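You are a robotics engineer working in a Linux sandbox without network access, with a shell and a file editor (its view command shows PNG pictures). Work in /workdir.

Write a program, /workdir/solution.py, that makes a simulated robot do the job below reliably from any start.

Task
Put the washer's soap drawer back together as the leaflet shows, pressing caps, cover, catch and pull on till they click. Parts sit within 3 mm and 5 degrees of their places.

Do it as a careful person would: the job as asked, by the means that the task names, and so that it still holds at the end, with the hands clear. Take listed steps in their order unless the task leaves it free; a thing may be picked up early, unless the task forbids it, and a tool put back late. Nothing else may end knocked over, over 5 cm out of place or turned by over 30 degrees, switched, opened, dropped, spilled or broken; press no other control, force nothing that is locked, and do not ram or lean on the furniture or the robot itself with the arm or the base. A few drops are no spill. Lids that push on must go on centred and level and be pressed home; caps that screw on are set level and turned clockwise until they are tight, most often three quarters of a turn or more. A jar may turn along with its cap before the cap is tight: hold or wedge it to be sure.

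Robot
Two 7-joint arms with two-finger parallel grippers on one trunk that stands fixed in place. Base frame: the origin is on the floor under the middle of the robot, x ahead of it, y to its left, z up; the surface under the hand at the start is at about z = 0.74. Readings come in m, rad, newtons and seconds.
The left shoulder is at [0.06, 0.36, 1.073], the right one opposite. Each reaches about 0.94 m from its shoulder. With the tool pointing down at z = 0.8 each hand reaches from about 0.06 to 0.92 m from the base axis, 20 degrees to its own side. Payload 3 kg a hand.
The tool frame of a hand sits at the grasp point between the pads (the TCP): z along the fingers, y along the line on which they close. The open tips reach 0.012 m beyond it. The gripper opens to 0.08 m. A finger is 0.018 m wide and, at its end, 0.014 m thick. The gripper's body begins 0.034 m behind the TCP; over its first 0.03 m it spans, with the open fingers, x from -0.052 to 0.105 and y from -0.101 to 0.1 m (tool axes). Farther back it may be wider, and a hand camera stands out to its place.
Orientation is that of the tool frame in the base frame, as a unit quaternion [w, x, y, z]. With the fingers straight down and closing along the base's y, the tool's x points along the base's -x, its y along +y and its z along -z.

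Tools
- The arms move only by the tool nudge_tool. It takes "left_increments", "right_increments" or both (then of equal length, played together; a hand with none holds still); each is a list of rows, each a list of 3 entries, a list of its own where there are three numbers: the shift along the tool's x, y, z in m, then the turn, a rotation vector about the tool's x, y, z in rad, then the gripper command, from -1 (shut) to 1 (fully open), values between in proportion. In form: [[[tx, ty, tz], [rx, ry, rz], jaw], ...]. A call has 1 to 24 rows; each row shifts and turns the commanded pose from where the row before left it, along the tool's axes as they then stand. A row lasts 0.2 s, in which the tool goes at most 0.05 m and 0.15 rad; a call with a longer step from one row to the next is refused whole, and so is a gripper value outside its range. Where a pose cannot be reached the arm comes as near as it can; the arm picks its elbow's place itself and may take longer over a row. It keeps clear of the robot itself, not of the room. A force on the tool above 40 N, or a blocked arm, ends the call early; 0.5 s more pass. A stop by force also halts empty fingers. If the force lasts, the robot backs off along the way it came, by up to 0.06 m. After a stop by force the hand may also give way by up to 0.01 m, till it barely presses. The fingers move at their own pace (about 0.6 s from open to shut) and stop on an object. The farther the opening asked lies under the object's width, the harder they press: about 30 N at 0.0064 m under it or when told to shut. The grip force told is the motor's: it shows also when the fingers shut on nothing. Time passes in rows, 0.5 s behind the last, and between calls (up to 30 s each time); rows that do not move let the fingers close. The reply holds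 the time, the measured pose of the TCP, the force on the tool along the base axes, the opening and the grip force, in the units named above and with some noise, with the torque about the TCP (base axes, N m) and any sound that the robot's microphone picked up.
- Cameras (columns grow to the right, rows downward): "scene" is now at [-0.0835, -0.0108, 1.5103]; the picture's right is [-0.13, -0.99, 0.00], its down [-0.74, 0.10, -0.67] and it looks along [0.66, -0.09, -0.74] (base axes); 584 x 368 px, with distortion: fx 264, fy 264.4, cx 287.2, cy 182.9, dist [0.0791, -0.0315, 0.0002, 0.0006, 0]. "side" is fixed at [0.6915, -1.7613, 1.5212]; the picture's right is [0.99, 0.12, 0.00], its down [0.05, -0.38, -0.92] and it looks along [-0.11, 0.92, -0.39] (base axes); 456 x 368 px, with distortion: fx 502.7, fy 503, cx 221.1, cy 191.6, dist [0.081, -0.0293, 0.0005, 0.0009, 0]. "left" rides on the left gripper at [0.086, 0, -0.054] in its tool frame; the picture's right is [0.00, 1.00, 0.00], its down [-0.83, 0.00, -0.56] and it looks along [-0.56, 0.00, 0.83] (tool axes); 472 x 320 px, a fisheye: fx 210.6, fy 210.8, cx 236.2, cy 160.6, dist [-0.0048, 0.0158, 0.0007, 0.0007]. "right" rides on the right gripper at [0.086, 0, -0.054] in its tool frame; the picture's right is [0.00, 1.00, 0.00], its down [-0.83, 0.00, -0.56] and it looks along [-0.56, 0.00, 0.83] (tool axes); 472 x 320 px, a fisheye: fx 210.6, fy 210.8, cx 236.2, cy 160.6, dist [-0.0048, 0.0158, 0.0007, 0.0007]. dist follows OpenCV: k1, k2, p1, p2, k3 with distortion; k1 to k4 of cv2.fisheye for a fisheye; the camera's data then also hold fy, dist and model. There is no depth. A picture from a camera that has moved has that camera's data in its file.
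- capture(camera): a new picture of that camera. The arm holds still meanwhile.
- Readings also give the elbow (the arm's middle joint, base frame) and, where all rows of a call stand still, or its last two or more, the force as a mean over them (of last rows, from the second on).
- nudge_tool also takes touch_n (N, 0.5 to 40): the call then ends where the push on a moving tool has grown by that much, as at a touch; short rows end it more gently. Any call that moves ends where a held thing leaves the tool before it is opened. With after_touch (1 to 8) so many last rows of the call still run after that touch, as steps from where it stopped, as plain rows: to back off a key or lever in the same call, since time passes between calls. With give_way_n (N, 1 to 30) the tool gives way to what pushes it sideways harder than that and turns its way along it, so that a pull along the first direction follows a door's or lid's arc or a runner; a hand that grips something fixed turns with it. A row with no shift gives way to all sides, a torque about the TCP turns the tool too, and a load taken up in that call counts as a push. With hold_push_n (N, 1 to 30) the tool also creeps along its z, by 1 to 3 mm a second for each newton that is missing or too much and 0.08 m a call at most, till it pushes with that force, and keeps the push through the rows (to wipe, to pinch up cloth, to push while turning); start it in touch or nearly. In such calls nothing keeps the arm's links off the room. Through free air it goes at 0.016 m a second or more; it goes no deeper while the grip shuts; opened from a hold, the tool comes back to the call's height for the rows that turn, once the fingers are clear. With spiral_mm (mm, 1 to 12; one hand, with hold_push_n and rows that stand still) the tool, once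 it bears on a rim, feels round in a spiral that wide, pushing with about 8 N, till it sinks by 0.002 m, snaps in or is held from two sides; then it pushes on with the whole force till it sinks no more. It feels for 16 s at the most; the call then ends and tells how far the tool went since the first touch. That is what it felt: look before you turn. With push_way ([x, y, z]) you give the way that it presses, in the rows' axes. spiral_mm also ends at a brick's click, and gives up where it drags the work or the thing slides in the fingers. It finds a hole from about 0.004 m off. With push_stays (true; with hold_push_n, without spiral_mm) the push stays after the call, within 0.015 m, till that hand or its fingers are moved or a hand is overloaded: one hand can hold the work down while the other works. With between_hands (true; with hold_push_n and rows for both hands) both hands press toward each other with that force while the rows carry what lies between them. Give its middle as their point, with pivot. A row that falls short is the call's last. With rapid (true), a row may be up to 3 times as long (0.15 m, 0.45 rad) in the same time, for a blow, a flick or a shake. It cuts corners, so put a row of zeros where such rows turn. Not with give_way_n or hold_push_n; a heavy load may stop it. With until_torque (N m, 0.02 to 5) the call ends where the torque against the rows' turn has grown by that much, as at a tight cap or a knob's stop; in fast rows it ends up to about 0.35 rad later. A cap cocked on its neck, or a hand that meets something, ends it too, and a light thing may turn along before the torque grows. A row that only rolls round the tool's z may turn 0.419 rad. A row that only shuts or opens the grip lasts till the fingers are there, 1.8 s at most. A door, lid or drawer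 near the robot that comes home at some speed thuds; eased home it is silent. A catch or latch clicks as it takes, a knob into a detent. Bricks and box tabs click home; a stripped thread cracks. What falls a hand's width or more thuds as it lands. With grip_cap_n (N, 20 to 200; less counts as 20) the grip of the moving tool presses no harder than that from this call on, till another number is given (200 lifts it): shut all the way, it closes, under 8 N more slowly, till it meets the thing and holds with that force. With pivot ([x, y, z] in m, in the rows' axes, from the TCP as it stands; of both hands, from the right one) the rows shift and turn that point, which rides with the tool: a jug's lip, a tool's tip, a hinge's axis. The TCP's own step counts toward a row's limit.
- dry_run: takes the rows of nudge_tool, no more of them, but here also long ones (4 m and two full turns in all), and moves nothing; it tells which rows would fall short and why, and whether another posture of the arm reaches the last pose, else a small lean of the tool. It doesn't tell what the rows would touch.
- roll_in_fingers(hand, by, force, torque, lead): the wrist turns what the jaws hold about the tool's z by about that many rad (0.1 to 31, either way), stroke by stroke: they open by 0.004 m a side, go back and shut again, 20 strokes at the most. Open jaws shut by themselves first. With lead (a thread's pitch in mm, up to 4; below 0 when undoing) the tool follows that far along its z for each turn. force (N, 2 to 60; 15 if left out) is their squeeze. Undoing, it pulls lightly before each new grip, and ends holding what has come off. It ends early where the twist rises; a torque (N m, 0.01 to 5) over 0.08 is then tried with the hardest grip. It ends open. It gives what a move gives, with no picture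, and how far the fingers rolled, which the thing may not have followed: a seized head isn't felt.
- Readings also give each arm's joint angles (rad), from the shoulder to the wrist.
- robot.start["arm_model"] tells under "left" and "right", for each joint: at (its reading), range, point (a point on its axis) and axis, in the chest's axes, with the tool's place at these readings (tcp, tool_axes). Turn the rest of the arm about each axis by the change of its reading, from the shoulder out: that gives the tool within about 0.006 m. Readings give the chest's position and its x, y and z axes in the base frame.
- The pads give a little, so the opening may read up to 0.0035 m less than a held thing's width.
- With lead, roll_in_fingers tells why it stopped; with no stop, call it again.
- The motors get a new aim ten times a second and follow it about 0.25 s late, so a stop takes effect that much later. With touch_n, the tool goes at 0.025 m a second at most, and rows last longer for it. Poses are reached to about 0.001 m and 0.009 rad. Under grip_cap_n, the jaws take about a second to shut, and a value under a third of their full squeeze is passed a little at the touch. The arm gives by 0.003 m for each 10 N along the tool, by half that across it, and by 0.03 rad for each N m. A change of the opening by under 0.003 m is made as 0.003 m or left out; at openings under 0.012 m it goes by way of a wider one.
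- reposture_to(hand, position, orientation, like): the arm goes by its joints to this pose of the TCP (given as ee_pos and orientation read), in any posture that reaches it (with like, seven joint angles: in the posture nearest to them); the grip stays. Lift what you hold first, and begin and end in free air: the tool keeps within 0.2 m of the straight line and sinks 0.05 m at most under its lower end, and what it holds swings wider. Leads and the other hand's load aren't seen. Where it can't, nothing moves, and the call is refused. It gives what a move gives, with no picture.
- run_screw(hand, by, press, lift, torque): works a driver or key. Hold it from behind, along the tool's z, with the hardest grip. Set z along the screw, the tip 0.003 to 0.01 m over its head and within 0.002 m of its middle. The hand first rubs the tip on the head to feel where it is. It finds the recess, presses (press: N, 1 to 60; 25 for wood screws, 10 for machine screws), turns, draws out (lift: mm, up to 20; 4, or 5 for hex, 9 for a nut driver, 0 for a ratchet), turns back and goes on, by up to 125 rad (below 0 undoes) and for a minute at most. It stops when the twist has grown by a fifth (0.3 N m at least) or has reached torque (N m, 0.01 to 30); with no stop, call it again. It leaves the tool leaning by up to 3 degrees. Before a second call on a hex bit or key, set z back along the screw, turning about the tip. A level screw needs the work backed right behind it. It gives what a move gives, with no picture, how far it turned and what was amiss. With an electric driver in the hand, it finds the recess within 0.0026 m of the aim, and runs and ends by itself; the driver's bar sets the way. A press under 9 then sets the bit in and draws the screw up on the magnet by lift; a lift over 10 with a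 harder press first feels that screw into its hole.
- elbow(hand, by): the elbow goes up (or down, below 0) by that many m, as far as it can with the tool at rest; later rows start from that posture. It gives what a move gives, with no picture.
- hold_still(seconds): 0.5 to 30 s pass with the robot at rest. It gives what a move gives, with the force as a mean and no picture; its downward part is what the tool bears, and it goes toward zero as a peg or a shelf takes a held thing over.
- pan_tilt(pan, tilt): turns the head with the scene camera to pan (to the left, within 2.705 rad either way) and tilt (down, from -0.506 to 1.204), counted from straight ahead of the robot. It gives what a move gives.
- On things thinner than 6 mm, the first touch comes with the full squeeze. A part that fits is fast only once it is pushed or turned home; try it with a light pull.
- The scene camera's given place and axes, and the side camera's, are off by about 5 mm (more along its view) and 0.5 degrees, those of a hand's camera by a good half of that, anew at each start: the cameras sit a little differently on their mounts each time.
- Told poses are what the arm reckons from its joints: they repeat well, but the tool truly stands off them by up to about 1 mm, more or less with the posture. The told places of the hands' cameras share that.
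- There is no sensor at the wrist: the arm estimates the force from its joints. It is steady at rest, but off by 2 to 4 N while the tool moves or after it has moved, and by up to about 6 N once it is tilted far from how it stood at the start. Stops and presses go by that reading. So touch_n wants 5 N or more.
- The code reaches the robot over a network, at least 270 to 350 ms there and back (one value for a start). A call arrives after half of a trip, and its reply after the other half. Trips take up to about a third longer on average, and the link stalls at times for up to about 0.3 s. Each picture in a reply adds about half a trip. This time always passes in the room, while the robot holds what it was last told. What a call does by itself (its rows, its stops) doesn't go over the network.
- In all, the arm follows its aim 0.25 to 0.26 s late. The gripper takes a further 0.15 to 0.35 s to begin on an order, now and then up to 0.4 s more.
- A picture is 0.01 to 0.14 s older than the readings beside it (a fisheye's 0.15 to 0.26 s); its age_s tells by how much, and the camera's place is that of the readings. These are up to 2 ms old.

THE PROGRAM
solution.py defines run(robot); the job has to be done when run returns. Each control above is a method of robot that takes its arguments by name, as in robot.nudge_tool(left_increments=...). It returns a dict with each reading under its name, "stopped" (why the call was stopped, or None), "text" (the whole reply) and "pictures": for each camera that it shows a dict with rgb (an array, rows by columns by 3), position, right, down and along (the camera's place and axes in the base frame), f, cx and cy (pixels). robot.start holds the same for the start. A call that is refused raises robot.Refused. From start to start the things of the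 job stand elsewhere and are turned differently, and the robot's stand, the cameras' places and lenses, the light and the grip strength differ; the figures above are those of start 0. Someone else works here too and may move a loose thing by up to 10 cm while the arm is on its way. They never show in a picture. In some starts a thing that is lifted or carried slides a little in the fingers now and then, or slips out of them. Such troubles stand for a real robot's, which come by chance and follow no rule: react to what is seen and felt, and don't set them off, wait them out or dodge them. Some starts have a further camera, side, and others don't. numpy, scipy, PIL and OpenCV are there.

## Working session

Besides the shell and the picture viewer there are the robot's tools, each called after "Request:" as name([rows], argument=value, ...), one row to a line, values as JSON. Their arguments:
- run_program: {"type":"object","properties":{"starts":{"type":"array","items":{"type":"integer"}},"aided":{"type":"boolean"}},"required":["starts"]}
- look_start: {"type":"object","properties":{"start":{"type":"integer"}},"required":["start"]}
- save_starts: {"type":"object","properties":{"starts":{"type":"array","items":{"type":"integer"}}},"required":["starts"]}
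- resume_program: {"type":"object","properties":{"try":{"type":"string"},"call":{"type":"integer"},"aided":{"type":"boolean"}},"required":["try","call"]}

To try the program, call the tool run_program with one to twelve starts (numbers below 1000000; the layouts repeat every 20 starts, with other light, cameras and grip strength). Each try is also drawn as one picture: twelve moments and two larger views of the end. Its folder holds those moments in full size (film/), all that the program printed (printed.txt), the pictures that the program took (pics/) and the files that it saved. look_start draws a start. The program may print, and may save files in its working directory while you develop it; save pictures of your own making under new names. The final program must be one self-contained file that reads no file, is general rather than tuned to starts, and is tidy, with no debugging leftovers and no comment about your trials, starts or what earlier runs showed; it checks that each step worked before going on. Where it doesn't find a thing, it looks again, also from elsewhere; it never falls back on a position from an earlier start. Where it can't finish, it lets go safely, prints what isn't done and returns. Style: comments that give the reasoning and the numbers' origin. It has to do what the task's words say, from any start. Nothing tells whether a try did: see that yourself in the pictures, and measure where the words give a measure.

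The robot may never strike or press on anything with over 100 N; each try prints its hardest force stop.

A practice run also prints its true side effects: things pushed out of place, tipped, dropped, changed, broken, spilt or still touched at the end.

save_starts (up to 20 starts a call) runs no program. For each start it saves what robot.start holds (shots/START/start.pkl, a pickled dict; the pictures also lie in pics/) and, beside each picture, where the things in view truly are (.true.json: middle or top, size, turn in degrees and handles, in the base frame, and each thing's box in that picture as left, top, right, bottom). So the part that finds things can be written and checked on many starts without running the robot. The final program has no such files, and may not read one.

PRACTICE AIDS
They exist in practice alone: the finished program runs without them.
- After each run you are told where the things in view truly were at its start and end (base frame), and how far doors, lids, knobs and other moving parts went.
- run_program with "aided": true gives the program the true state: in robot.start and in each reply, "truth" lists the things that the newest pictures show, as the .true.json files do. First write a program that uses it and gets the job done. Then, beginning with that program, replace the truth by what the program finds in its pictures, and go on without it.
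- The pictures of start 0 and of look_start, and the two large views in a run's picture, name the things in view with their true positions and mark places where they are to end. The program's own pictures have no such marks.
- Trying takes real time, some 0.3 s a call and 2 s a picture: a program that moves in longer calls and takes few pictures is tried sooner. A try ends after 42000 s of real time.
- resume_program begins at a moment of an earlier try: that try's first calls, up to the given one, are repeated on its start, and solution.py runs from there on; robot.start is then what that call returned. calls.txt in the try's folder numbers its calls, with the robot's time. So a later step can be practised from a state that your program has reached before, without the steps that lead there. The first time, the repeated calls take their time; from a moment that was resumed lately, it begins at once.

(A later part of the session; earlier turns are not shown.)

```bash
cd /workdir && cat src/a_geo.py src/b_shape.py src/c_parts.py
```

```text
from collections import namedtuple
from functools import cached_property, lru_cache
from itertools import islice, product

import cv2
import numpy as np
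from scipy import ndimage
from scipy.spatial import ConvexHull, KDTree
from scipy.spatial.transform import Rotation

MM = 0.001
DEG = np.pi / 180
HANDS = ("left", "right")


# ----------------------------------------------------------------------------
# Poses are 4 x 4 matrices.
# ----------------------------------------------------------------------------

def pose(position=(0, 0, 0), rotation=None):
    T = np.eye(4)
    T[:3, 3] = position
    if rotation is not None:
        T[:3, :3] = rotation
    return T


def shift(x=0.0, y=0.0, z=0.0):
    return pose((x, y, z))


def turn(x=0.0, y=0.0, z=0.0):
    """The pose that turns by this rotation vector."""
    return pose(rotation=cv2.Rodrigues(np.array([x, y, z], float))[0])


def rotvec(T):
    return Rotation.from_matrix(T[:3, :3]).as_rotvec()


def inv(T):
    return pose(-T[:3, :3].T @ T[:3, 3], T[:3, :3].T)


def apply(T, points):
    return np.asarray(points) @ T[:3, :3].T + T[:3, 3]


def apply_each(poses, points):
    """The points under each of many poses."""
    return points @ np.swapaxes(poses[..., :3, :3], -1, -2) + poses[..., None, :3, 3]


def raised(T, by):
    return shift(z=by) @ T


def nudged(T, step):
    """T after a small step (shift, rotation vector) along its own axes."""
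    return T @ shift(*step[:3]) @ turn(*step[3:])


def step_between(A, B):
    """The step for which nudged(A, step) is B."""
    D = inv(A) @ B
    return np.r_[D[:3, 3], rotvec(D)]


def apart(A, B):
    """Distance and angle between two poses."""
    step = step_between(A, B)
    return np.linalg.norm(step[:3]), np.linalg.norm(step[3:])


def between(A, B, share):
    return nudged(A, step_between(A, B) * share)


def heading_of(v):
    return np.arctan2(v[1], v[0])


def wrap(angle):
    return (angle + np.pi) % (2 * np.pi) - np.pi


def unit(v):
    return v / (np.linalg.norm(v, axis=-1, keepdims=True) + 1e-12)


# ----------------------------------------------------------------------------
# Shapes: unions of convex prisms, given in mm.
# ----------------------------------------------------------------------------

class Prism:
    """A convex outline drawn out from lo to hi along the x (0), y (1) or z (2) axis."""

    def __init__(self, outline, lo, hi, axis=2, drawn=True):
        order = np.roll([0, 1, 2], axis + 1)
        outline = np.asarray(outline, float)[ConvexHull(outline).vertices] * MM
        count = len(outline)
        self.low = np.c_[outline, np.full(count, lo * MM)][:, order]
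        self.high = np.c_[outline, np.full(count, hi * MM)][:, order]
        self.corners, self.axis = np.vstack([self.low, self.high]), np.eye(3)[axis]
        self.sides = unit(np.cross(np.roll(self.low, -1, 0) - self.low, self.axis))
        self.normals = np.vstack([self.sides, self.axis, -self.axis])
        self.offsets = np.r_[np.sum(self.sides * self.low, 1), hi * MM, -lo * MM]
        self.drawn = drawn          # False: it hides and collides, but shows no clear edges

    def edges(self):
        """Each edge as its two ends and the normals of its two faces."""
        for i, side in enumerate(self.sides):
            j = (i + 1) % len(self.sides)
            yield self.high[i], self.high[j], self.axis, side
            yield self.low[i], self.low[j], -self.axis, side
            yield self.low[j], self.high[j], side, self.sides[j]

    def skin(self, mesh):
        """Points all over its sides, about mesh apart."""
        def marks(a, b):
            return np.linspace(a, b, 2 + int(np.linalg.norm(b - a) / mesh))

        ring = np.vstack([marks(a, b)[1:] for a, b in zip(self.low, np.roll(self.low, -1, 0))])
        return (ring[:, None] + marks(0, self.high[0] - self.low[0])).reshape(-1, 3)


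def rounded(u0, u1, v0, v1, radius):
    """Outline of a rectangle with rounded corners, counter-clockwise."""
    if radius == 0:
        return [(u1, v1), (u0, v1), (u0, v0), (u1, v0)]
    centres = rounded(u0 + radius, u1 - radius, v0 + radius, v1 - radius, 0)
    return [(u + radius * np.cos(a), v + radius * np.sin(a))
            for k, (u, v) in enumerate(centres) for a in (k + np.arange(4) / 3) * np.pi / 2]


def box(x0, x1, y0, y1, z0, z1, radius=0, drawn=True):
    return Prism(rounded(min(x0, x1), max(x0, x1), min(y0, y1), max(y0, y1), radius),
                 z0, z1, drawn=drawn)


def plate(half_thick, half_wide, z0, z1, radius):
    """A plate across the x axis."""
    return Prism(rounded(-half_wide, half_wide, z0, z1, radius), -half_thick, half_thick, axis=0)


def cylinder(x, y, radius, z0, z1, drawn=True):
    a = np.arange(7.5, 360, 15) * DEG
    return Prism(np.c_[x + radius * np.cos(a), y + radius * np.sin(a)], z0, z1, drawn=drawn)


def tub(half_long, half_wide, wall, floor, height, corner=0):
    """An open box; rounded corners are cut back by corner."""
    a, b, c = half_long, half_wide, corner
    return [box(c - a, a - c, c - b, b - c, 0, floor),
            box(c - a, a - c, b - wall, b, 0, height), box(c - a, a - c, -b, wall - b, 0, height),
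            box(a - wall, a, c - b, b - c, 0, height), box(-a, wall - a, c - b, b - c, 0, height)]


class Shape:
    """Prisms with points along the convex edges of their union, for fitting to pictures.

    The box round the first few (main) prisms is the block by which a part is first recognised.
    """

    def __init__(self, prisms, tone="white", main=1, mesh=8 * MM):
        self.prisms, self.tone = prisms, tone
        self.normals = np.vstack([p.normals for p in prisms])
        self.offsets = np.concatenate([p.offsets for p in prisms])
        self.starts = np.cumsum([0] + [len(p.offsets) for p in prisms[:-1]])
        corners = np.vstack([p.corners for p in prisms])
        self.corners = corners[ConvexHull(corners).vertices]
        self.lo, self.hi = self.corners.min(0), self.corners.max(0)
        self.middle = (self.lo + self.hi) / 2
        block = np.vstack([p.corners for p in prisms[:main]])
        self.block = block.min(0), block.max(0)
        self.size = np.linalg.norm(self.hi - self.lo)
        self.skin = np.vstack([p.skin(mesh) for p in prisms])
        spacing = np.clip(np.max(self.hi - self.lo) / 80, 0.7 * MM, 2 * MM)
        rows = []
        for number, (a, b, n1, n2) in enumerate(e for p in prisms if p.drawn for e in p.edges()):
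            count = max(1, round(np.linalg.norm(b - a) / spacing))
            along = (np.arange(count)[:, None] + 0.5) / count
            rows.append(np.c_[a + along * (b - a),
                              np.tile(np.r_[unit(b - a), n1, n2, number], (count, 1))])
        rows = np.vstack(rows) if rows else np.zeros((0, 13))
        # An edge of one prism is an edge of the union only if both its faces end there.
        P, n1, n2, e = rows[:, :3], rows[:, 6:9], rows[:, 9:12], 0.15 * MM
        square = np.sum(n1 * n2, 1) < 0.5
        buried = self.distance(P + e * (n1 + n2)) < 0
        for probe in (n1 - n2, n2 - n1):
            buried |= square & (self.distance(P + e * probe) < 0)
        rows = rows[~buried]
        self.points, self.tangents = rows[:, :3], rows[:, 3:6]
        self.face1, self.face2, self.edge = rows[:, 6:9], rows[:, 9:12], rows[:, 12].astype(int)

    def lowest(self, poses):
        """The height of its lowest corner at a pose, or at each of many."""
        return (poses[..., 2, :3] @ self.corners.T).min(-1) + poses[..., 2, 3]

    def distance(self, points):
        """How far points lie outside (below 0: inside); too little off corners, never too much."""
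        if len(points) == 0:
            return np.zeros(0)
        heights = points @ self.normals.T - self.offsets
        return np.maximum.reduceat(heights, self.starts, axis=1).min(1)

    def nearest(self, points, far):
        """The least distance of these points, or far if none is nearer."""
        points = points[np.all((points > self.lo - far) & (points < self.hi + far), 1)]
        return min(far, self.distance(points).min()) if len(points) else far

    def crossing(self, eye, points):
        """Where the sight lines enter and leave each prism (0 at the eye, 1 at the point)."""
        slope = (points - eye) @ self.normals.T
        slope[np.abs(slope) < 1e-12] = 1e-12
        t = (self.offsets - self.normals @ eye) / slope
        enter = np.maximum.reduceat(np.where(slope < 0, t, 0), self.starts, axis=1)
        leave = np.minimum.reduceat(np.where(slope > 0, t, np.inf), self.starts, axis=1)
        return np.where(enter < leave, enter, np.inf)

    def first_hit(self, eye, points):
        return self.crossing(eye, points).min(1) if len(points) else np.zeros(0)


def gap(one, A, other, B, far):
    """The room between two shapes at poses A and B, or far if there is more."""
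    D = inv(A) @ B
    if np.linalg.norm(apply(D, other.middle) - one.middle) > (one.size + other.size) / 2 + far:
        return far
    return min(one.nearest(apply(D, other.skin), far), other.nearest(apply(inv(D), one.skin), far))


class Relief:
    """How high the table and what stands on it reach, for every square mm.

    What lies above the relief is free, and so is the straight way down to it.
    """

    ORIGIN, CELLS, STEP = np.array([0.1, -0.9]), (1200, 1800), 0.05 * MM

    def __init__(self, solids, table):
        heights = np.zeros(self.CELLS, np.int16)
        for shape, T in solids:
            for prism in shape.prisms:
                cells = self.cells(apply(T, prism.corners))
                patch = tuple(slice(lo, hi + 1) for lo, hi in zip(cells.min(0), cells.max(0)))
                spots = self.ORIGIN + np.moveaxis(np.mgrid[patch], 0, -1) * MM
                normals = prism.normals @ T[:3, :3].T + [0, 0, 1e-9]
                z = (prism.offsets + normals @ T[:3, 3] - spots @ normals[:, :2].T) / normals[:, 2]
                top, bottom = z[..., normals[:, 2] > 0].min(-1), z[..., normals[:, 2] < 0].max(-1)
                heights[patch] = np.maximum(heights[patch], np.where(top > bottom, top - table, 0) / self.STEP)
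        self.table, self.widened = table, {0: heights}

    def cells(self, points):
        return np.clip(np.rint((points[..., :2] - self.ORIGIN) / MM).astype(int), 0, np.array(self.CELLS) - 1)

    def above(self, points, margin):
        """How far points lie above all that is within margin mm to their sides."""
        if margin not in self.widened:
            self.widened[margin] = cv2.dilate(self.widened[0], np.ones((2 * margin + 1,) * 2, np.uint8))
        cells = self.cells(points)
        return points[..., 2] - self.table - self.STEP * self.widened[margin][cells[..., 0], cells[..., 1]]

    def clearance(self, shape, poses, margin):
        """How far a shape stays above the relief at each of many poses."""
        batches = np.array_split(poses, 1 + len(poses) // 100)
        return np.concatenate([self.above(apply_each(b, shape.skin), margin).min(1) for b in batches])


# ----------------------------------------------------------------------------
# The drawer. Each part's frame lies under its foot, with z up as it is mounted; the body's x
# points to the rail for the front panel. The sizes were measured in the cameras' pictures.
# ----------------------------------------------------------------------------

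def ribs(x, y, along, depth, height):
    """A pair of guide ribs that stand out by depth along the x (0) or y (1) axis from (x, y)."""
    inner, outer = 2.3, 4.5
    if along == 0:
        return [box(x, x + depth, y + s * inner, y + s * outer, 0, height) for s in (-1, 1)]
    return [box(x + s * inner, x + s * outer, y, y + depth, 0, height) for s in (-1, 1)]


SHAPES = {
    "body": Shape(tub(120, 62.5, 2.5, 4, 52)
                  + ribs(117.5, 0, 0, -6, 46) + ribs(-117.5, 0, 0, 6, 46)
                  + ribs(31, 60, 1, -6, 46) + ribs(-31, -60, 1, 6, 46)
                  + [cylinder(75, 31, 7.3, 0, 15.5), cylinder(75, 31, 4.8, 0, 34),
                     box(-101.3, -83.3, -38, -24, 0, 35.5), box(-98.3, -86.3, -35.2, -26.8, 0, 44),
                     box(120, 125, -12, 12, 2.5, 50), box(125, 129, -22, 22, 2.5, 51)], main=5),
    "divider": Shape([box(-116.3, 116.3, -2, 2, 0, 46.2)]
                     + ribs(31, 1.5, 1, 6, 44) + ribs(-31, -1.5, 1, -6, 44), "grey"),
    "green": Shape([plate(1.9, 28, 0, 51, 3)], "green"),
    "gate": Shape([plate(1.9, 28, 0, 44, 2), plate(1.9, 13, 20, 60, 6)], "orange"),
    "insert": Shape(tub(66.2, 28.2, 2.7, 2.5, 42.2, 1.4)
                    + [box(18.4, 21.9, -27, 27, 0, 37.2), cylinder(-28.1, 0, 4.9, 0, 30)], "blue", main=5),
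    "cover": Shape([box(-66.3, 66.3, -28, 28, 7.5, 10.4, 3), box(-22, 22, -3.5, 3.5, 8, 26, 1),
                    box(-63, 63, -25, 25, 0, 8, drawn=False)], "blue"),
    "catch": Shape([box(-15, 15, -10, 10, 12, 22, 4), box(-12.3, 12.3, -8.8, 8.8, 0, 13, 2)], "red", main=2),
    "cap": Shape([cylinder(0, 0, 8.65, 0.4, 26.5)], "purple"),
    "panel": Shape([box(-10, 10, -75, 75, 0, 71, 2), box(10, 27.7, -51.7, 51.7, 1, 21.7),
                    cylinder(19.3, 35, 2.8, 20, 31.5), cylinder(19.3, -35, 2.8, 20, 31.5)]),
    "pull": Shape([box(-8.5, 8.5, -52, 52, 0, 20, 4)], "silver"),
    "rack": Shape([box(-110, 110, -55, 55, 0, 6)], "orange"),
    "leaflet": Shape([box(-209, 209, -95, 95, 0, 1, drawn=False),
                      Prism([(-96, 0), (39, 265), (42, 265), (96, 0)], -210, 210, 0)], mesh=40 * MM),
}

# The leaflet's steps in their order: on which part each belongs, where in that part's frame (mm),
# and how far it slides from the first engagement to there.
Seat = namedtuple("Seat", "base place travel")
SEATS = {"divider": Seat("body", (0, 0, 4), 44), "green": Seat("body", (31, 31, 4), 44),
         "gate": Seat("body", (-31, -31, 4), 44), "insert": Seat("body", (-42.5, 31, 4), 46),
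         "cap1": Seat("insert", (-28.1, 0, 11.5), 18), "cap2": Seat("body", (75, 31, 15.5), 18),
         "cover": Seat("insert", (0, 0, 34.6), 7.5), "catch": Seat("body", (-92.3, -31, 35.5), 8.5),
         "panel": Seat("body", (130.5, 0, 0.5), 50), "pull": Seat("panel", (19.3, 0, 21.7), 10)}
CLICKING = ("cap", "cover", "catch", "pull")

# How many turns about its upright axis leave a part the same, where that is not two.
FOLD = {"body": 1, "leaflet": 1, "insert": 1, "panel": 1, "cap": 12}

# The sockets in a part's underside: their places along y, and how far from each the face is solid (mm).
SOCKETS = {"cap": ((0,), 7.2), "catch": ((0,), 7), "pull": ((-35, 35), 6)}

# Which of its own directions may point down when a part lies free, the usual one first.
UPRIGHT, OVER = (0, 0, -1), (0, 0, 1)
RESTS = {"divider": [UPRIGHT, (0, 1, 0)], "green": [(1, 0, 0)], "gate": [(1, 0, 0)],
         "insert": [UPRIGHT, (0, 1, 0), (0, -1, 0), OVER], "cover": [UPRIGHT, (0, 1, 2), OVER],
         "catch": [UPRIGHT, (0, 1, 0), (1, 0, 0), OVER], "cap": [(1, 0, 0), UPRIGHT, OVER],
         "panel": [UPRIGHT, (-1, 0, 0), (1, 0, 0)], "pull": [UPRIGHT, (1, 0, 0), OVER]}


def kind(name):
    """The two caps are called cap1 and cap2."""
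    return name.rstrip("12")


def shape_of(name):
    return SHAPES[kind(name)]


def twins(name):
    count = FOLD.get(kind(name), 2)
    return np.array([turn(z=2 * np.pi * i / count) for i in range(count)])


def middle_of(name, T):
    return apply(T, shape_of(name).middle)


def solids_of(things, without=()):
    return [(shape_of(name), T) for name, T in things.items() if name not in without]


def farthest(name, A, B):
    """How far a part's corners move between two poses, at the most; twins count as the same."""
    corners = shape_of(name).corners
    return np.linalg.norm(apply_each(A @ twins(name), corners) - apply(B, corners), axis=2).max(1).min()


def seat_of(things, name):
    return things[SEATS[name].base] @ shift(*np.array(SEATS[name].place) * MM)


Offset = namedtuple("Offset", "near up angle")


def off_seat(things, name):
    """Whether a part is in its seat, if not right down yet, and how far it is too high and turned."""
    T, seat = things[name], seat_of(things, name)
    off = middle_of(name, inv(seat) @ T) - shape_of(name).middle
    angle = (np.arccos(np.clip(T[:3, 2] @ seat[:3, 2], -1, 1)) if kind(name) == "cap"
             else min(apart(twin, T)[1] for twin in seat @ twins(name)))
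    return Offset(np.hypot(*off[:2]) < 4 * MM and abs(off[2]) < 12 * MM and angle < 10 * DEG, off[2], angle)


def standing(shape, R):
    """The pose with this turn in which a shape touches the plane z = 0, its middle over the origin."""
    T = pose(rotation=R[:3, :3]) @ shift(*-shape.middle)
    return raised(T, -shape.lowest(T))


@lru_cache(None)
def rests(part):
    """The poses in which a part lies still on the plane z = 0."""
    shape, poses = SHAPES[part], []
    planes = ConvexHull(shape.corners - shape.middle).equations
    for down in RESTS.get(part, [UPRIGHT]):
        for _ in range(4):          # it tips onto the face of its hull that lies under its middle
            down = planes[np.argmax(planes[:, :3] @ down / -planes[:, 3]), :3]
        axis = np.cross(down, UPRIGHT) + [1e-6, 0, 0]
        poses.append(standing(shape, turn(*unit(axis) * np.arccos(np.clip(-down[2], -1, 1)))))
    return poses
```

```bash
cd /workdir && cat src/d_fit.py src/e_arm.py
```

```text
# ----------------------------------------------------------------------------
# Pictures, and fitting shapes to their edges.
# ----------------------------------------------------------------------------

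BRIGHT = np.array([0.3, 0.5, 0.2])
# Mixes of red, green and blue that are 0 on anything grey or white and high on a part's colour.
TONES = {"green": (-0.6, 1.0, -0.4), "orange": (1.0, 0.0, -1.0), "blue": (-1.0, 0.3, 0.7),
         "red": (1.0, -0.6, -0.4), "purple": (0.4, -1.0, 0.6)}
# How far a hand's camera may sit off its told place, by the robot's description (most along its view).
MOUNT = np.array([3 * MM, 3 * MM, 5 * MM, 0.4 * DEG, 0.4 * DEG, 0.4 * DEG])


def marks(pixels, normals):
    """Edge points with their directions, such that 20 degrees count as much as two pixels."""
    angle = 2 * heading_of(normals.T)
    return np.c_[pixels, 3 * np.cos(angle), 3 * np.sin(angle)]


class Picture:
    """One picture of a hand's fisheye camera."""

    def __init__(self, shot, hand, mounts):
        self.hand, self.mounts = hand, mounts
        self.hands = []             # (shape, pose) of what the robot itself hides
        self.loads = {}             # poses of the parts that it holds
        axes = np.array([shot["right"], shot["down"], shot["along"]], float).T
        self.told = pose(shot["position"], Rotation.from_matrix(axes).as_matrix())
        self.tool = self.told @ inv(LENS)
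        self.focal = np.array([shot["f"], shot.get("fy", shot["f"])])
        self.centre = np.array([shot["cx"], shot["cy"]])
        self.dist = np.asarray(shot["dist"], float)
        rgb = np.asarray(shot["rgb"], np.float32)
        self.size = np.array(rgb.shape[1::-1])
        # The table fills most of a picture and is grey: it gives the colour cast and exposure.
        inner = rgb[:self.size[1] * 2 // 3:3, self.size[0] // 5:-self.size[0] // 5:3]
        inner = inner.reshape(-1, 3) + 1
        cast = np.median(inner / (inner @ BRIGHT)[:, None], axis=0)
        self.image = (rgb / cast).astype(np.float32)
        self.smooth, self.claims = (None, None), {}
        self.settled, self.slip = np.eye(4), np.eye(4)

    @property
    def camera(self):
        """Where the camera truly is: the told place, its mount's error and this picture's own."""
        return self.told @ self.mounts[self.hand] @ self.settled @ self.slip

    def settle(self):
        """Keeps the camera where the last fit has put it."""
        self.settled, self.slip = self.settled @ self.slip, np.eye(4)

    def pixels(self, points):
        """Pixels of points given in the camera's own axes."""
        r = np.hypot(points[..., 0], points[..., 1]) + 1e-12
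        angle = np.arctan2(r, points[..., 2])
        bent = angle * np.polyval(np.r_[self.dist[::-1], 1], angle * angle)
        return self.centre + self.focal * points[..., :2] * (bent / r)[..., None]

    def project(self, points):
        return self.pixels(apply(inv(self.camera), points))

    def rays(self, pixels):
        flat = (np.asarray(pixels, float) - self.centre) / self.focal
        bent = np.linalg.norm(flat, axis=-1) + 1e-12
        angle = bent
        for _ in range(6):
            angle = bent / np.polyval(np.r_[self.dist[::-1], 1], angle * angle)
        own = np.concatenate([flat * (np.sin(angle) / bent)[..., None], np.cos(angle)[..., None]], -1)
        return own @ self.camera[:3, :3].T

    def inside(self, pixels, margin=3):
        """Within the frame and within the lens's circle, which spans the picture's width."""
        return (np.all((pixels > margin) & (pixels < self.size - 1 - margin), -1)
                & (np.linalg.norm(pixels - self.centre, axis=-1) < self.size[0] / 2 - 4 - margin))

    def shows(self, points, solids):
        """Which of these points lie in the picture and behind none of the solids."""
        seen = self.inside(self.project(points))
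        for shape, T in solids:
            seen &= shape.first_hit(apply(inv(T), self.camera[:3, 3]), apply(inv(T), points)) > 0.995
        return seen

    def depths(self, solids):
        """For each pixel, how far away the nearest of the solids is."""
        pixels = np.moveaxis(np.mgrid[:self.size[1]:4, :self.size[0]:4][::-1], 0, -1) + 1.5
        eye, depths = self.camera[:3, 3], np.full(pixels.shape[:2], 9.0)
        ends = eye + self.rays(pixels.reshape(-1, 2))
        for shape, T in solids:
            depths = np.minimum(depths, shape.first_hit(apply(inv(T), eye), apply(inv(T), ends)).reshape(depths.shape))
        return cv2.resize(depths * self.inside(pixels), tuple(self.size), interpolation=cv2.INTER_NEAREST)

    @cached_property
    def open(self):
        """1 at the pixels that show the room rather than the robot's hands, else 0."""
        return cv2.erode((self.depths(self.hands) > 1).astype(np.float32), np.ones((7, 7)))

    def claimed(self, edge_marks, things):
        """Which of these edge points one of the things accounts for."""
        known = [np.zeros((0, 4))]
        for name, T in things.items():
            key = name, T.tobytes()
            if key not in self.claims:
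                self.claims[key] = marks(*Outline(shape_of(name), T, self).in_picture(T))
            known.append(self.claims[key])
        return np.isfinite(KDTree(np.vstack(known)).query(edge_marks, distance_upper_bound=2.5)[0])

    def blurred(self, blur):
        if blur != self.smooth[0]:
            self.smooth = blur, cv2.GaussianBlur(self.image, (0, 0), blur)
        return self.smooth[1]

    def sample(self, pixels, blur=0.5):
        flat = np.ascontiguousarray(pixels, np.float32).reshape(len(pixels), -1, 2)
        values = cv2.remap(self.blurred(blur), flat, None, cv2.INTER_CUBIC, borderMode=cv2.BORDER_REPLICATE)
        return values.reshape(pixels.shape[:-1] + (3,))


class Outline:
    """The edges of a shape at a pose that a picture should show, with what to expect at each.

    Light comes from above, so a top face is brighter than what adjoins it. A coloured part has
    more of its colour than what lies behind it, and a white part is brighter than the table.
    """

    def __init__(self, shape, T, picture, others=(), pitch=1.5):
        eye = apply(inv(T), picture.camera[:3, 3])
        sight = unit(eye - shape.points)
        f1, f2 = np.sum(shape.face1 * sight, 1), np.sum(shape.face2 * sight, 1)
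        up = T[2, :3]
        rim = (f1 > 0) != (f2 > 0)
        first = np.where(rim, f1 > 0, shape.face1 @ up > shape.face2 @ up)[:, None]
        face, other = np.where(first, shape.face1, shape.face2), np.where(first, shape.face2, shape.face1)
        square = np.sum(face * other, 1) < 0.5
        top = (face @ up > 0.7) & square
        keep = np.flatnonzero(rim | (top & (f1 > 0) & (f2 > 0)))
        pixels = picture.project(apply(T, shape.points[keep]))
        keep, pixels = keep[picture.inside(pixels)], pixels[picture.inside(pixels)]
        cells = np.c_[np.floor(pixels / pitch), shape.edge[keep]] @ [1, 1e3, 1e6]
        keep = keep[np.sort(np.unique(cells, return_index=True)[1])]

        points, sight = shape.points[keep], sight[keep]
        across = unit(np.cross(shape.tangents[keep], sight))
        outward = np.where(rim[keep, None], face[keep] + other[keep], other[keep])
        across *= np.sign(np.sum(across * outward, 1))[:, None]
        seen = shape.first_hit(eye, points + 0.05 * MM * (face[keep] + other[keep])) > 0.999
        behind = shape.first_hit(eye, points + 0.4 * MM * across) < np.inf
        world = apply(T, points + 0.4 * MM * across)
        light_behind = np.zeros(len(keep), bool)
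        for blocker, B in others:
            hit = blocker.first_hit(apply(inv(B), picture.camera[:3, 3]), apply(inv(B), world))
            seen &= hit > 0.995
            light_behind |= hit < np.inf
        free, top = rim[keep] & ~behind, top[keep]

        mix = np.zeros((len(keep), 3))
        mix[top] = BRIGHT
        either = np.zeros(len(keep), bool)
        if shape.tone in TONES:
            mix[free] = TONES[shape.tone]
        elif shape.tone == "white":
            mix[free] = BRIGHT
            either = free & light_behind & ~top
        else:
            mix[free] = BRIGHT
            either = free & (light_behind | ~top)
        use = seen & mix.any(1)
        self.picture, self.index = picture, keep[use]
        self.points, self.across, self.mix = points[use], across[use], mix[use]
        self.either, self.free, self.top = either[use], free[use], top[use]
        self.tangents, self.edge = shape.tangents[self.index], shape.edge[self.index]

    def __len__(self):
        return len(self.index)

    def in_picture(self, T):
        """The pixels of the edge points and the unit normals there, pointing outward."""
        to_camera = inv(self.picture.camera) @ T
        at, ahead, out = (self.picture.pixels(apply(to_camera, self.points + 0.1 * MM * d))
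                          for d in (0, self.tangents, self.across))
        normal = unit((ahead - at)[:, ::-1] * [1, -1])
        return at, normal * np.sign(np.sum(normal * (out - at), 1))[:, None]

    def measure(self, T, reach):
        """Finds the nearest fitting edge within reach pixels: (pixels, normals, contrast)."""
        at, normal = self.in_picture(T)
        offsets = np.arange(-reach - 1, reach + 1.01, 0.5)
        colours = self.picture.sample(at[:, None] + offsets[:, None] * normal[:, None])
        profile = np.einsum("nkc,nc->nk", colours, self.mix)
        # Neighbours on one straight edge are averaged against the grain.
        joined = (self.edge[1:] == self.edge[:-1]) & (np.linalg.norm(np.diff(at, axis=0), axis=1) < 6)
        for _ in range(2):
            flow = np.diff(profile, axis=0) * joined[:, None] / 3
            profile[:-1] += flow
            profile[1:] -= flow
        drop = profile[:, :-2] - profile[:, 2:]
        drop[self.either] = np.abs(drop[self.either])
        before, here, after = drop[:, :-2], drop[:, 1:-1], drop[:, 2:]
        offsets = offsets[2:-2]
        merit = np.where((here >= before) & (here > after), np.sqrt(np.maximum(here, 0)), 0)
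        best = np.argmax(merit * np.exp(-0.5 * (offsets / (0.7 * reach)) ** 2), 1)
        row = np.arange(len(at))
        a, b, c = before[row, best], here[row, best], after[row, best]
        offset = offsets[best] + 0.25 * (a - c) / np.minimum(a - 2 * b + c, -1e-6)
        found = merit[row, best] > 0
        return at + np.where(found, offset, 0)[:, None] * normal, normal, np.where(found, b, 0)


def edge_rows(outline, T, targets, normals):
    """Misses in pixels, and how they change with a step of the shape and of the camera."""
    picture = outline.picture
    to_camera = inv(picture.camera) @ T
    points = apply(to_camera, outline.points)
    at = picture.pixels(points)
    slope = np.stack([np.sum((picture.pixels(points + 1e-5 * d) - at) * normals, 1) / 1e-5
                      for d in np.eye(3)], 1)
    own = slope @ to_camera[:3, :3]
    return (np.sum((targets - at) * normals, 1), np.c_[own, np.cross(outline.points, own)],
            -np.c_[slope, np.cross(points, slope)])


def edge_weights(miss, contrast, reach):
    """Faint edges count less, and far-off ones (something else's) not at all."""
    near = np.clip(1 - (miss / max(1.5, reach)) ** 2, 0, 1) ** 2
    return near * np.clip((contrast - 1.5) / 8, 0, 1)


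class Guess:
    """A pose that is to be fitted, and how far (mm, degrees) it may be off along a frame's axes."""

    def __init__(self, name, T, spread, frame=None):
        self.name, self.shape, self.prior, self.T = name, shape_of(name), T, T
        C = inv(T) @ (shift(*apply(T, self.shape.middle)) if frame is None else frame)
        R = C[:3, :3].T
        self.root = np.block([[R, R @ np.cross(C[:3, 3], np.eye(3))], [np.zeros((3, 3)), R]])
        self.root /= (np.array(spread) * np.repeat([MM, DEG], 3))[:, None]
        self.edges = []             # for each picture: its edge points' marks, and how well each shows

    @property
    def found(self):
        return np.array([weights.sum() for _, weights in self.edges])

    @property
    def sought(self):
        return np.array([len(weights) for _, weights in self.edges])

    @property
    def support(self):
        """The share of the expected edges that the pictures show; a handful of them proves little."""
        return self.found.sum() / (self.sought.sum() + 15)


def adjust(guesses, pictures, blockers, reaches=(8, 5, 3, 2, 2), slack=None, mount=None):
    """Fits poses to the edges in pictures by reweighted least squares.

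    blockers lists for each picture the other (shape, pose) that may hide something. Each picture's
    camera may shift by its slack (mm); with mount, that hand's camera is calibrated as well.
    """
    first = 6 * len(guesses)
    size = first + 6 * len(pictures) + 6
    slack = [0.2] * len(pictures) if slack is None else slack
    for picture in pictures:
        picture.slip = np.eye(4)
    for reach in reaches:
        H, g = np.zeros((size, size)), np.zeros(size)

        def pull(at, root, off):
            H[at:at + 6, at:at + 6] += root.T @ root
            g[at:at + 6] -= root.T @ root @ off

        for i, guess in enumerate(guesses):
            pull(6 * i, guess.root, step_between(guess.prior, guess.T))
            guess.edges = [(np.zeros((0, 4)), np.zeros(0))] * len(pictures)
            rest = [(b.shape, b.T) for b in guesses if b is not guess]
            for j, picture in enumerate(pictures):
                outline = Outline(guess.shape, guess.T, picture, rest + blockers[j])
                if len(outline) < 4:
                    continue
                targets, normals, contrast = outline.measure(guess.T, reach)
                miss, of_shape, of_camera = edge_rows(outline, guess.T, targets, normals)
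                weight = edge_weights(miss, contrast, reach)
                J = np.zeros((len(miss), size))
                J[:, 6 * i:6 * i + 6], J[:, first + 6 * j:first + 6 * j + 6] = of_shape, of_camera
                J[:, -6:] = of_camera * (picture.hand == mount)
                H += J.T @ (J * weight[:, None])
                g += J.T @ (weight * miss)
                guess.edges[j] = marks(targets, normals), weight
        for j, picture in enumerate(pictures):
            pull(first + 6 * j, np.diag(np.repeat([1 / MM, 5 / DEG], 3)) / slack[j],
                 step_between(np.eye(4), picture.slip))
        mounts = pictures[0].mounts
        pull(size - 6, np.diag(1 / MOUNT),
             step_between(np.eye(4), mounts.get(mount, np.eye(4))))
        steps = np.linalg.solve(H, g).reshape(-1, 6)
        for guess, step in zip(guesses, steps):
            guess.T = nudged(guess.T, step)
        for picture, step in zip(pictures, steps[len(guesses):]):
            picture.slip = nudged(picture.slip, step)
        if mount:
            mounts[mount] = nudged(mounts[mount], steps[-1])


# ----------------------------------------------------------------------------
# The hands' shape and the arms' kinematics.
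# ----------------------------------------------------------------------------

DOWN = turn(y=np.pi)                        # the fingers point straight down
LENS = pose((0.086, 0, -0.054), np.array([[0, 1, 0], [-0.8268, 0, -0.5625], [-0.5625, 0, 0.8268]]).T)
TIP = 12 * MM                               # the fingers reach this far beyond the TCP
PAD = 3.5 * MM                              # the middle of the pads lies this far beyond it
WIDEST = 80 * MM
NARROWEST = 13 * MM                         # to less than this the jaws open by way of a wider gap
LINK = 75 * MM                              # the radius of the arm's links

# The palm, the box on its back, the camera on its stalk, and the wrist with its knob.
PALM = Shape([Prism([(-34, -19), (-34, 19), (-100, 32), (-100, -32)], -102, 102, 1, False),
              box(-55, -25, -17, 17, -81, -42, drawn=False),
              Prism([(-72, 25), (-90, 25), (-46, 94), (-56, 108), (-68, 114), (-84, 100)], -14, 14, 1, False),
              box(-46, 46, -46, 46, -210, -100, 30, False), box(-28, 28, -87, 87, -160, -105, 20, False)],
             mesh=10 * MM)
CHIN = Shape(PALM.prisms[:1], mesh=10 * MM)        # what a hand's own camera sees of it


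@lru_cache(None)
def fingers_at(half):
    """Both fingers, half mm from the middle: 14 mm thick at the pads, 26 mm farther back."""
    pad = [(0, 12), (14, 12), (14, -5), (0, -5)]
    shank = [(3, -5), (14, -5), (26, -22), (26, -35), (3, -35)]
    return Shape([Prism([(side * (half + y), z) for y, z in outline], -wide, wide, 0, False)
                  for side in (-1, 1) for outline, wide in ((pad, 9), (shank, 10.5))], mesh=3 * MM)


def fingers(opening):
    return fingers_at(round(opening / MM) / 2)


def viewpoint(target, heading, slope, distance, aside=0.0):
    """The tool's pose whose camera sees the target along a heading and down by a slope."""
    eye = target - distance * (turn(z=heading) @ turn(y=slope))[:3, 0]
    T = turn(z=heading + aside) @ turn(y=slope - np.arcsin(LENS[2, 2])) @ DOWN
    return shift(*(eye - T[:3, :3] @ LENS[:3, 3])) @ T


class Arm:
    """Kinematics from robot.start["arm_model"], for many postures at once."""

    STRETCHED = 0.55        # the elbow's reading where the arm is all but straight

    def __init__(self, model, chest):
        self.at, self.range = np.array(model["at"]), np.array(model["range"])
        self.points, self.axes = apply(chest, model["point"]), unit(np.array(model["axis"]) @ chest[:3, :3].T)
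        axes = Rotation.from_matrix(np.array(model["tool_axes"]).T).as_matrix()
        self.tool = chest @ pose(model["tcp"], axes)
        self.range[3, 0] = self.STRETCHED
        self.shoulder = self.points[0]

    def frames(self, q):
        """The tool's poses and the joints' points and axes at postures q (n x 7)."""
        R, t = np.tile(np.eye(3), (len(q), 1, 1)), np.zeros((len(q), 3))
        points, axes = [], []
        for point, axis, angle in zip(self.points, self.axes, (q - self.at).T):
            points.append(R @ point + t)
            axes.append(R @ axis)
            K = np.cross(np.eye(3), axis)
            R = R @ (np.eye(3) + np.sin(angle)[:, None, None] * K + (1 - np.cos(angle))[:, None, None] * K @ K)
            t = points[-1] - R @ point
        T = np.tile(np.eye(4), (len(q), 1, 1))
        T[:, :3, :3], T[:, :3, 3] = R, t
        return T @ self.tool, np.stack(points, 1), np.stack(axes, 1)

    def solve(self, targets, seed=None):
        """Postures with the elbow up for these poses, and the room (rad) left to the joints' ends.

        The room is below 0 where a pose is out of reach.
        """
        targets = np.asarray(targets).reshape(-1, 4, 4)
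        q = np.tile(self.at if seed is None else seed, (len(targets), 1))
        if seed is None:
            out, now = targets[:, :2, 3] - self.shoulder[:2], self.tool[:2, 3] - self.shoulder[:2]
            q[:, 0] += self.axes[0, 2] * (heading_of(out.T) - heading_of(now))
            T, _, axes = self.frames(q)
            D = np.swapaxes(T[:, :3, :3], 1, 2) @ targets[:, :3, :3]
            roll = np.arctan2(D[:, 1, 0] - D[:, 0, 1], D[:, 0, 0] + D[:, 1, 1])
            q[:, 6] += roll * np.sum(axes[:, 6] * T[:, :3, 2], 1)
        for damping in np.r_[np.full(12, 1e-2), np.full(12, 1e-3), np.full(4, 1e-5)]:
            T, points, axes = self.frames(q)
            twist = Rotation.from_matrix(targets[:, :3, :3] @ np.swapaxes(T[:, :3, :3], 1, 2)).as_rotvec()
            miss = np.c_[targets[:, :3, 3] - T[:, :3, 3], 0.3 * twist]
            J = np.concatenate([np.cross(axes, T[:, None, :3, 3] - points), 0.3 * axes], 2)
            wish = -q * [0, 0, 0.3, 0, 0, 0, 0] * (damping > 1e-4)
            rest = miss - np.einsum("njk,nj->nk", J, wish)
            square = np.swapaxes(J, 1, 2) @ J + damping * np.eye(6)
            q += np.clip(wish + (J @ np.linalg.solve(square, rest[..., None]))[..., 0], -0.4, 0.4)
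            q[:, :6] = np.clip(q[:, :6], *self.range[:6].T)
        if seed is None:
            q[:, 6] = self.range[6].mean() + wrap(q[:, 6] - self.range[6].mean())
        room = np.minimum(q - self.range[:, 0], self.range[:, 1] - q).min(1)
        return q, np.where(np.linalg.norm(miss, axis=1) < 1 * MM, room, -1)

    def balls(self, q):
        """Middles of balls of radius LINK that fill the upper arm, the forearm and the wrist."""
        _, points, axes = self.frames(np.reshape(q, (-1, 7)))
        shoulder, elbow, wrist = points[:, 0], points[:, 3], points[:, 4]
        last = points[:, 6] + axes[:, 6] * np.sum((wrist - points[:, 6]) * axes[:, 6], 1)[:, None]
        return np.concatenate([np.linspace(shoulder, elbow, 4, endpoint=False, axis=1),
                               np.linspace(elbow, wrist, 7, axis=1), last[:, None]], 1)
```

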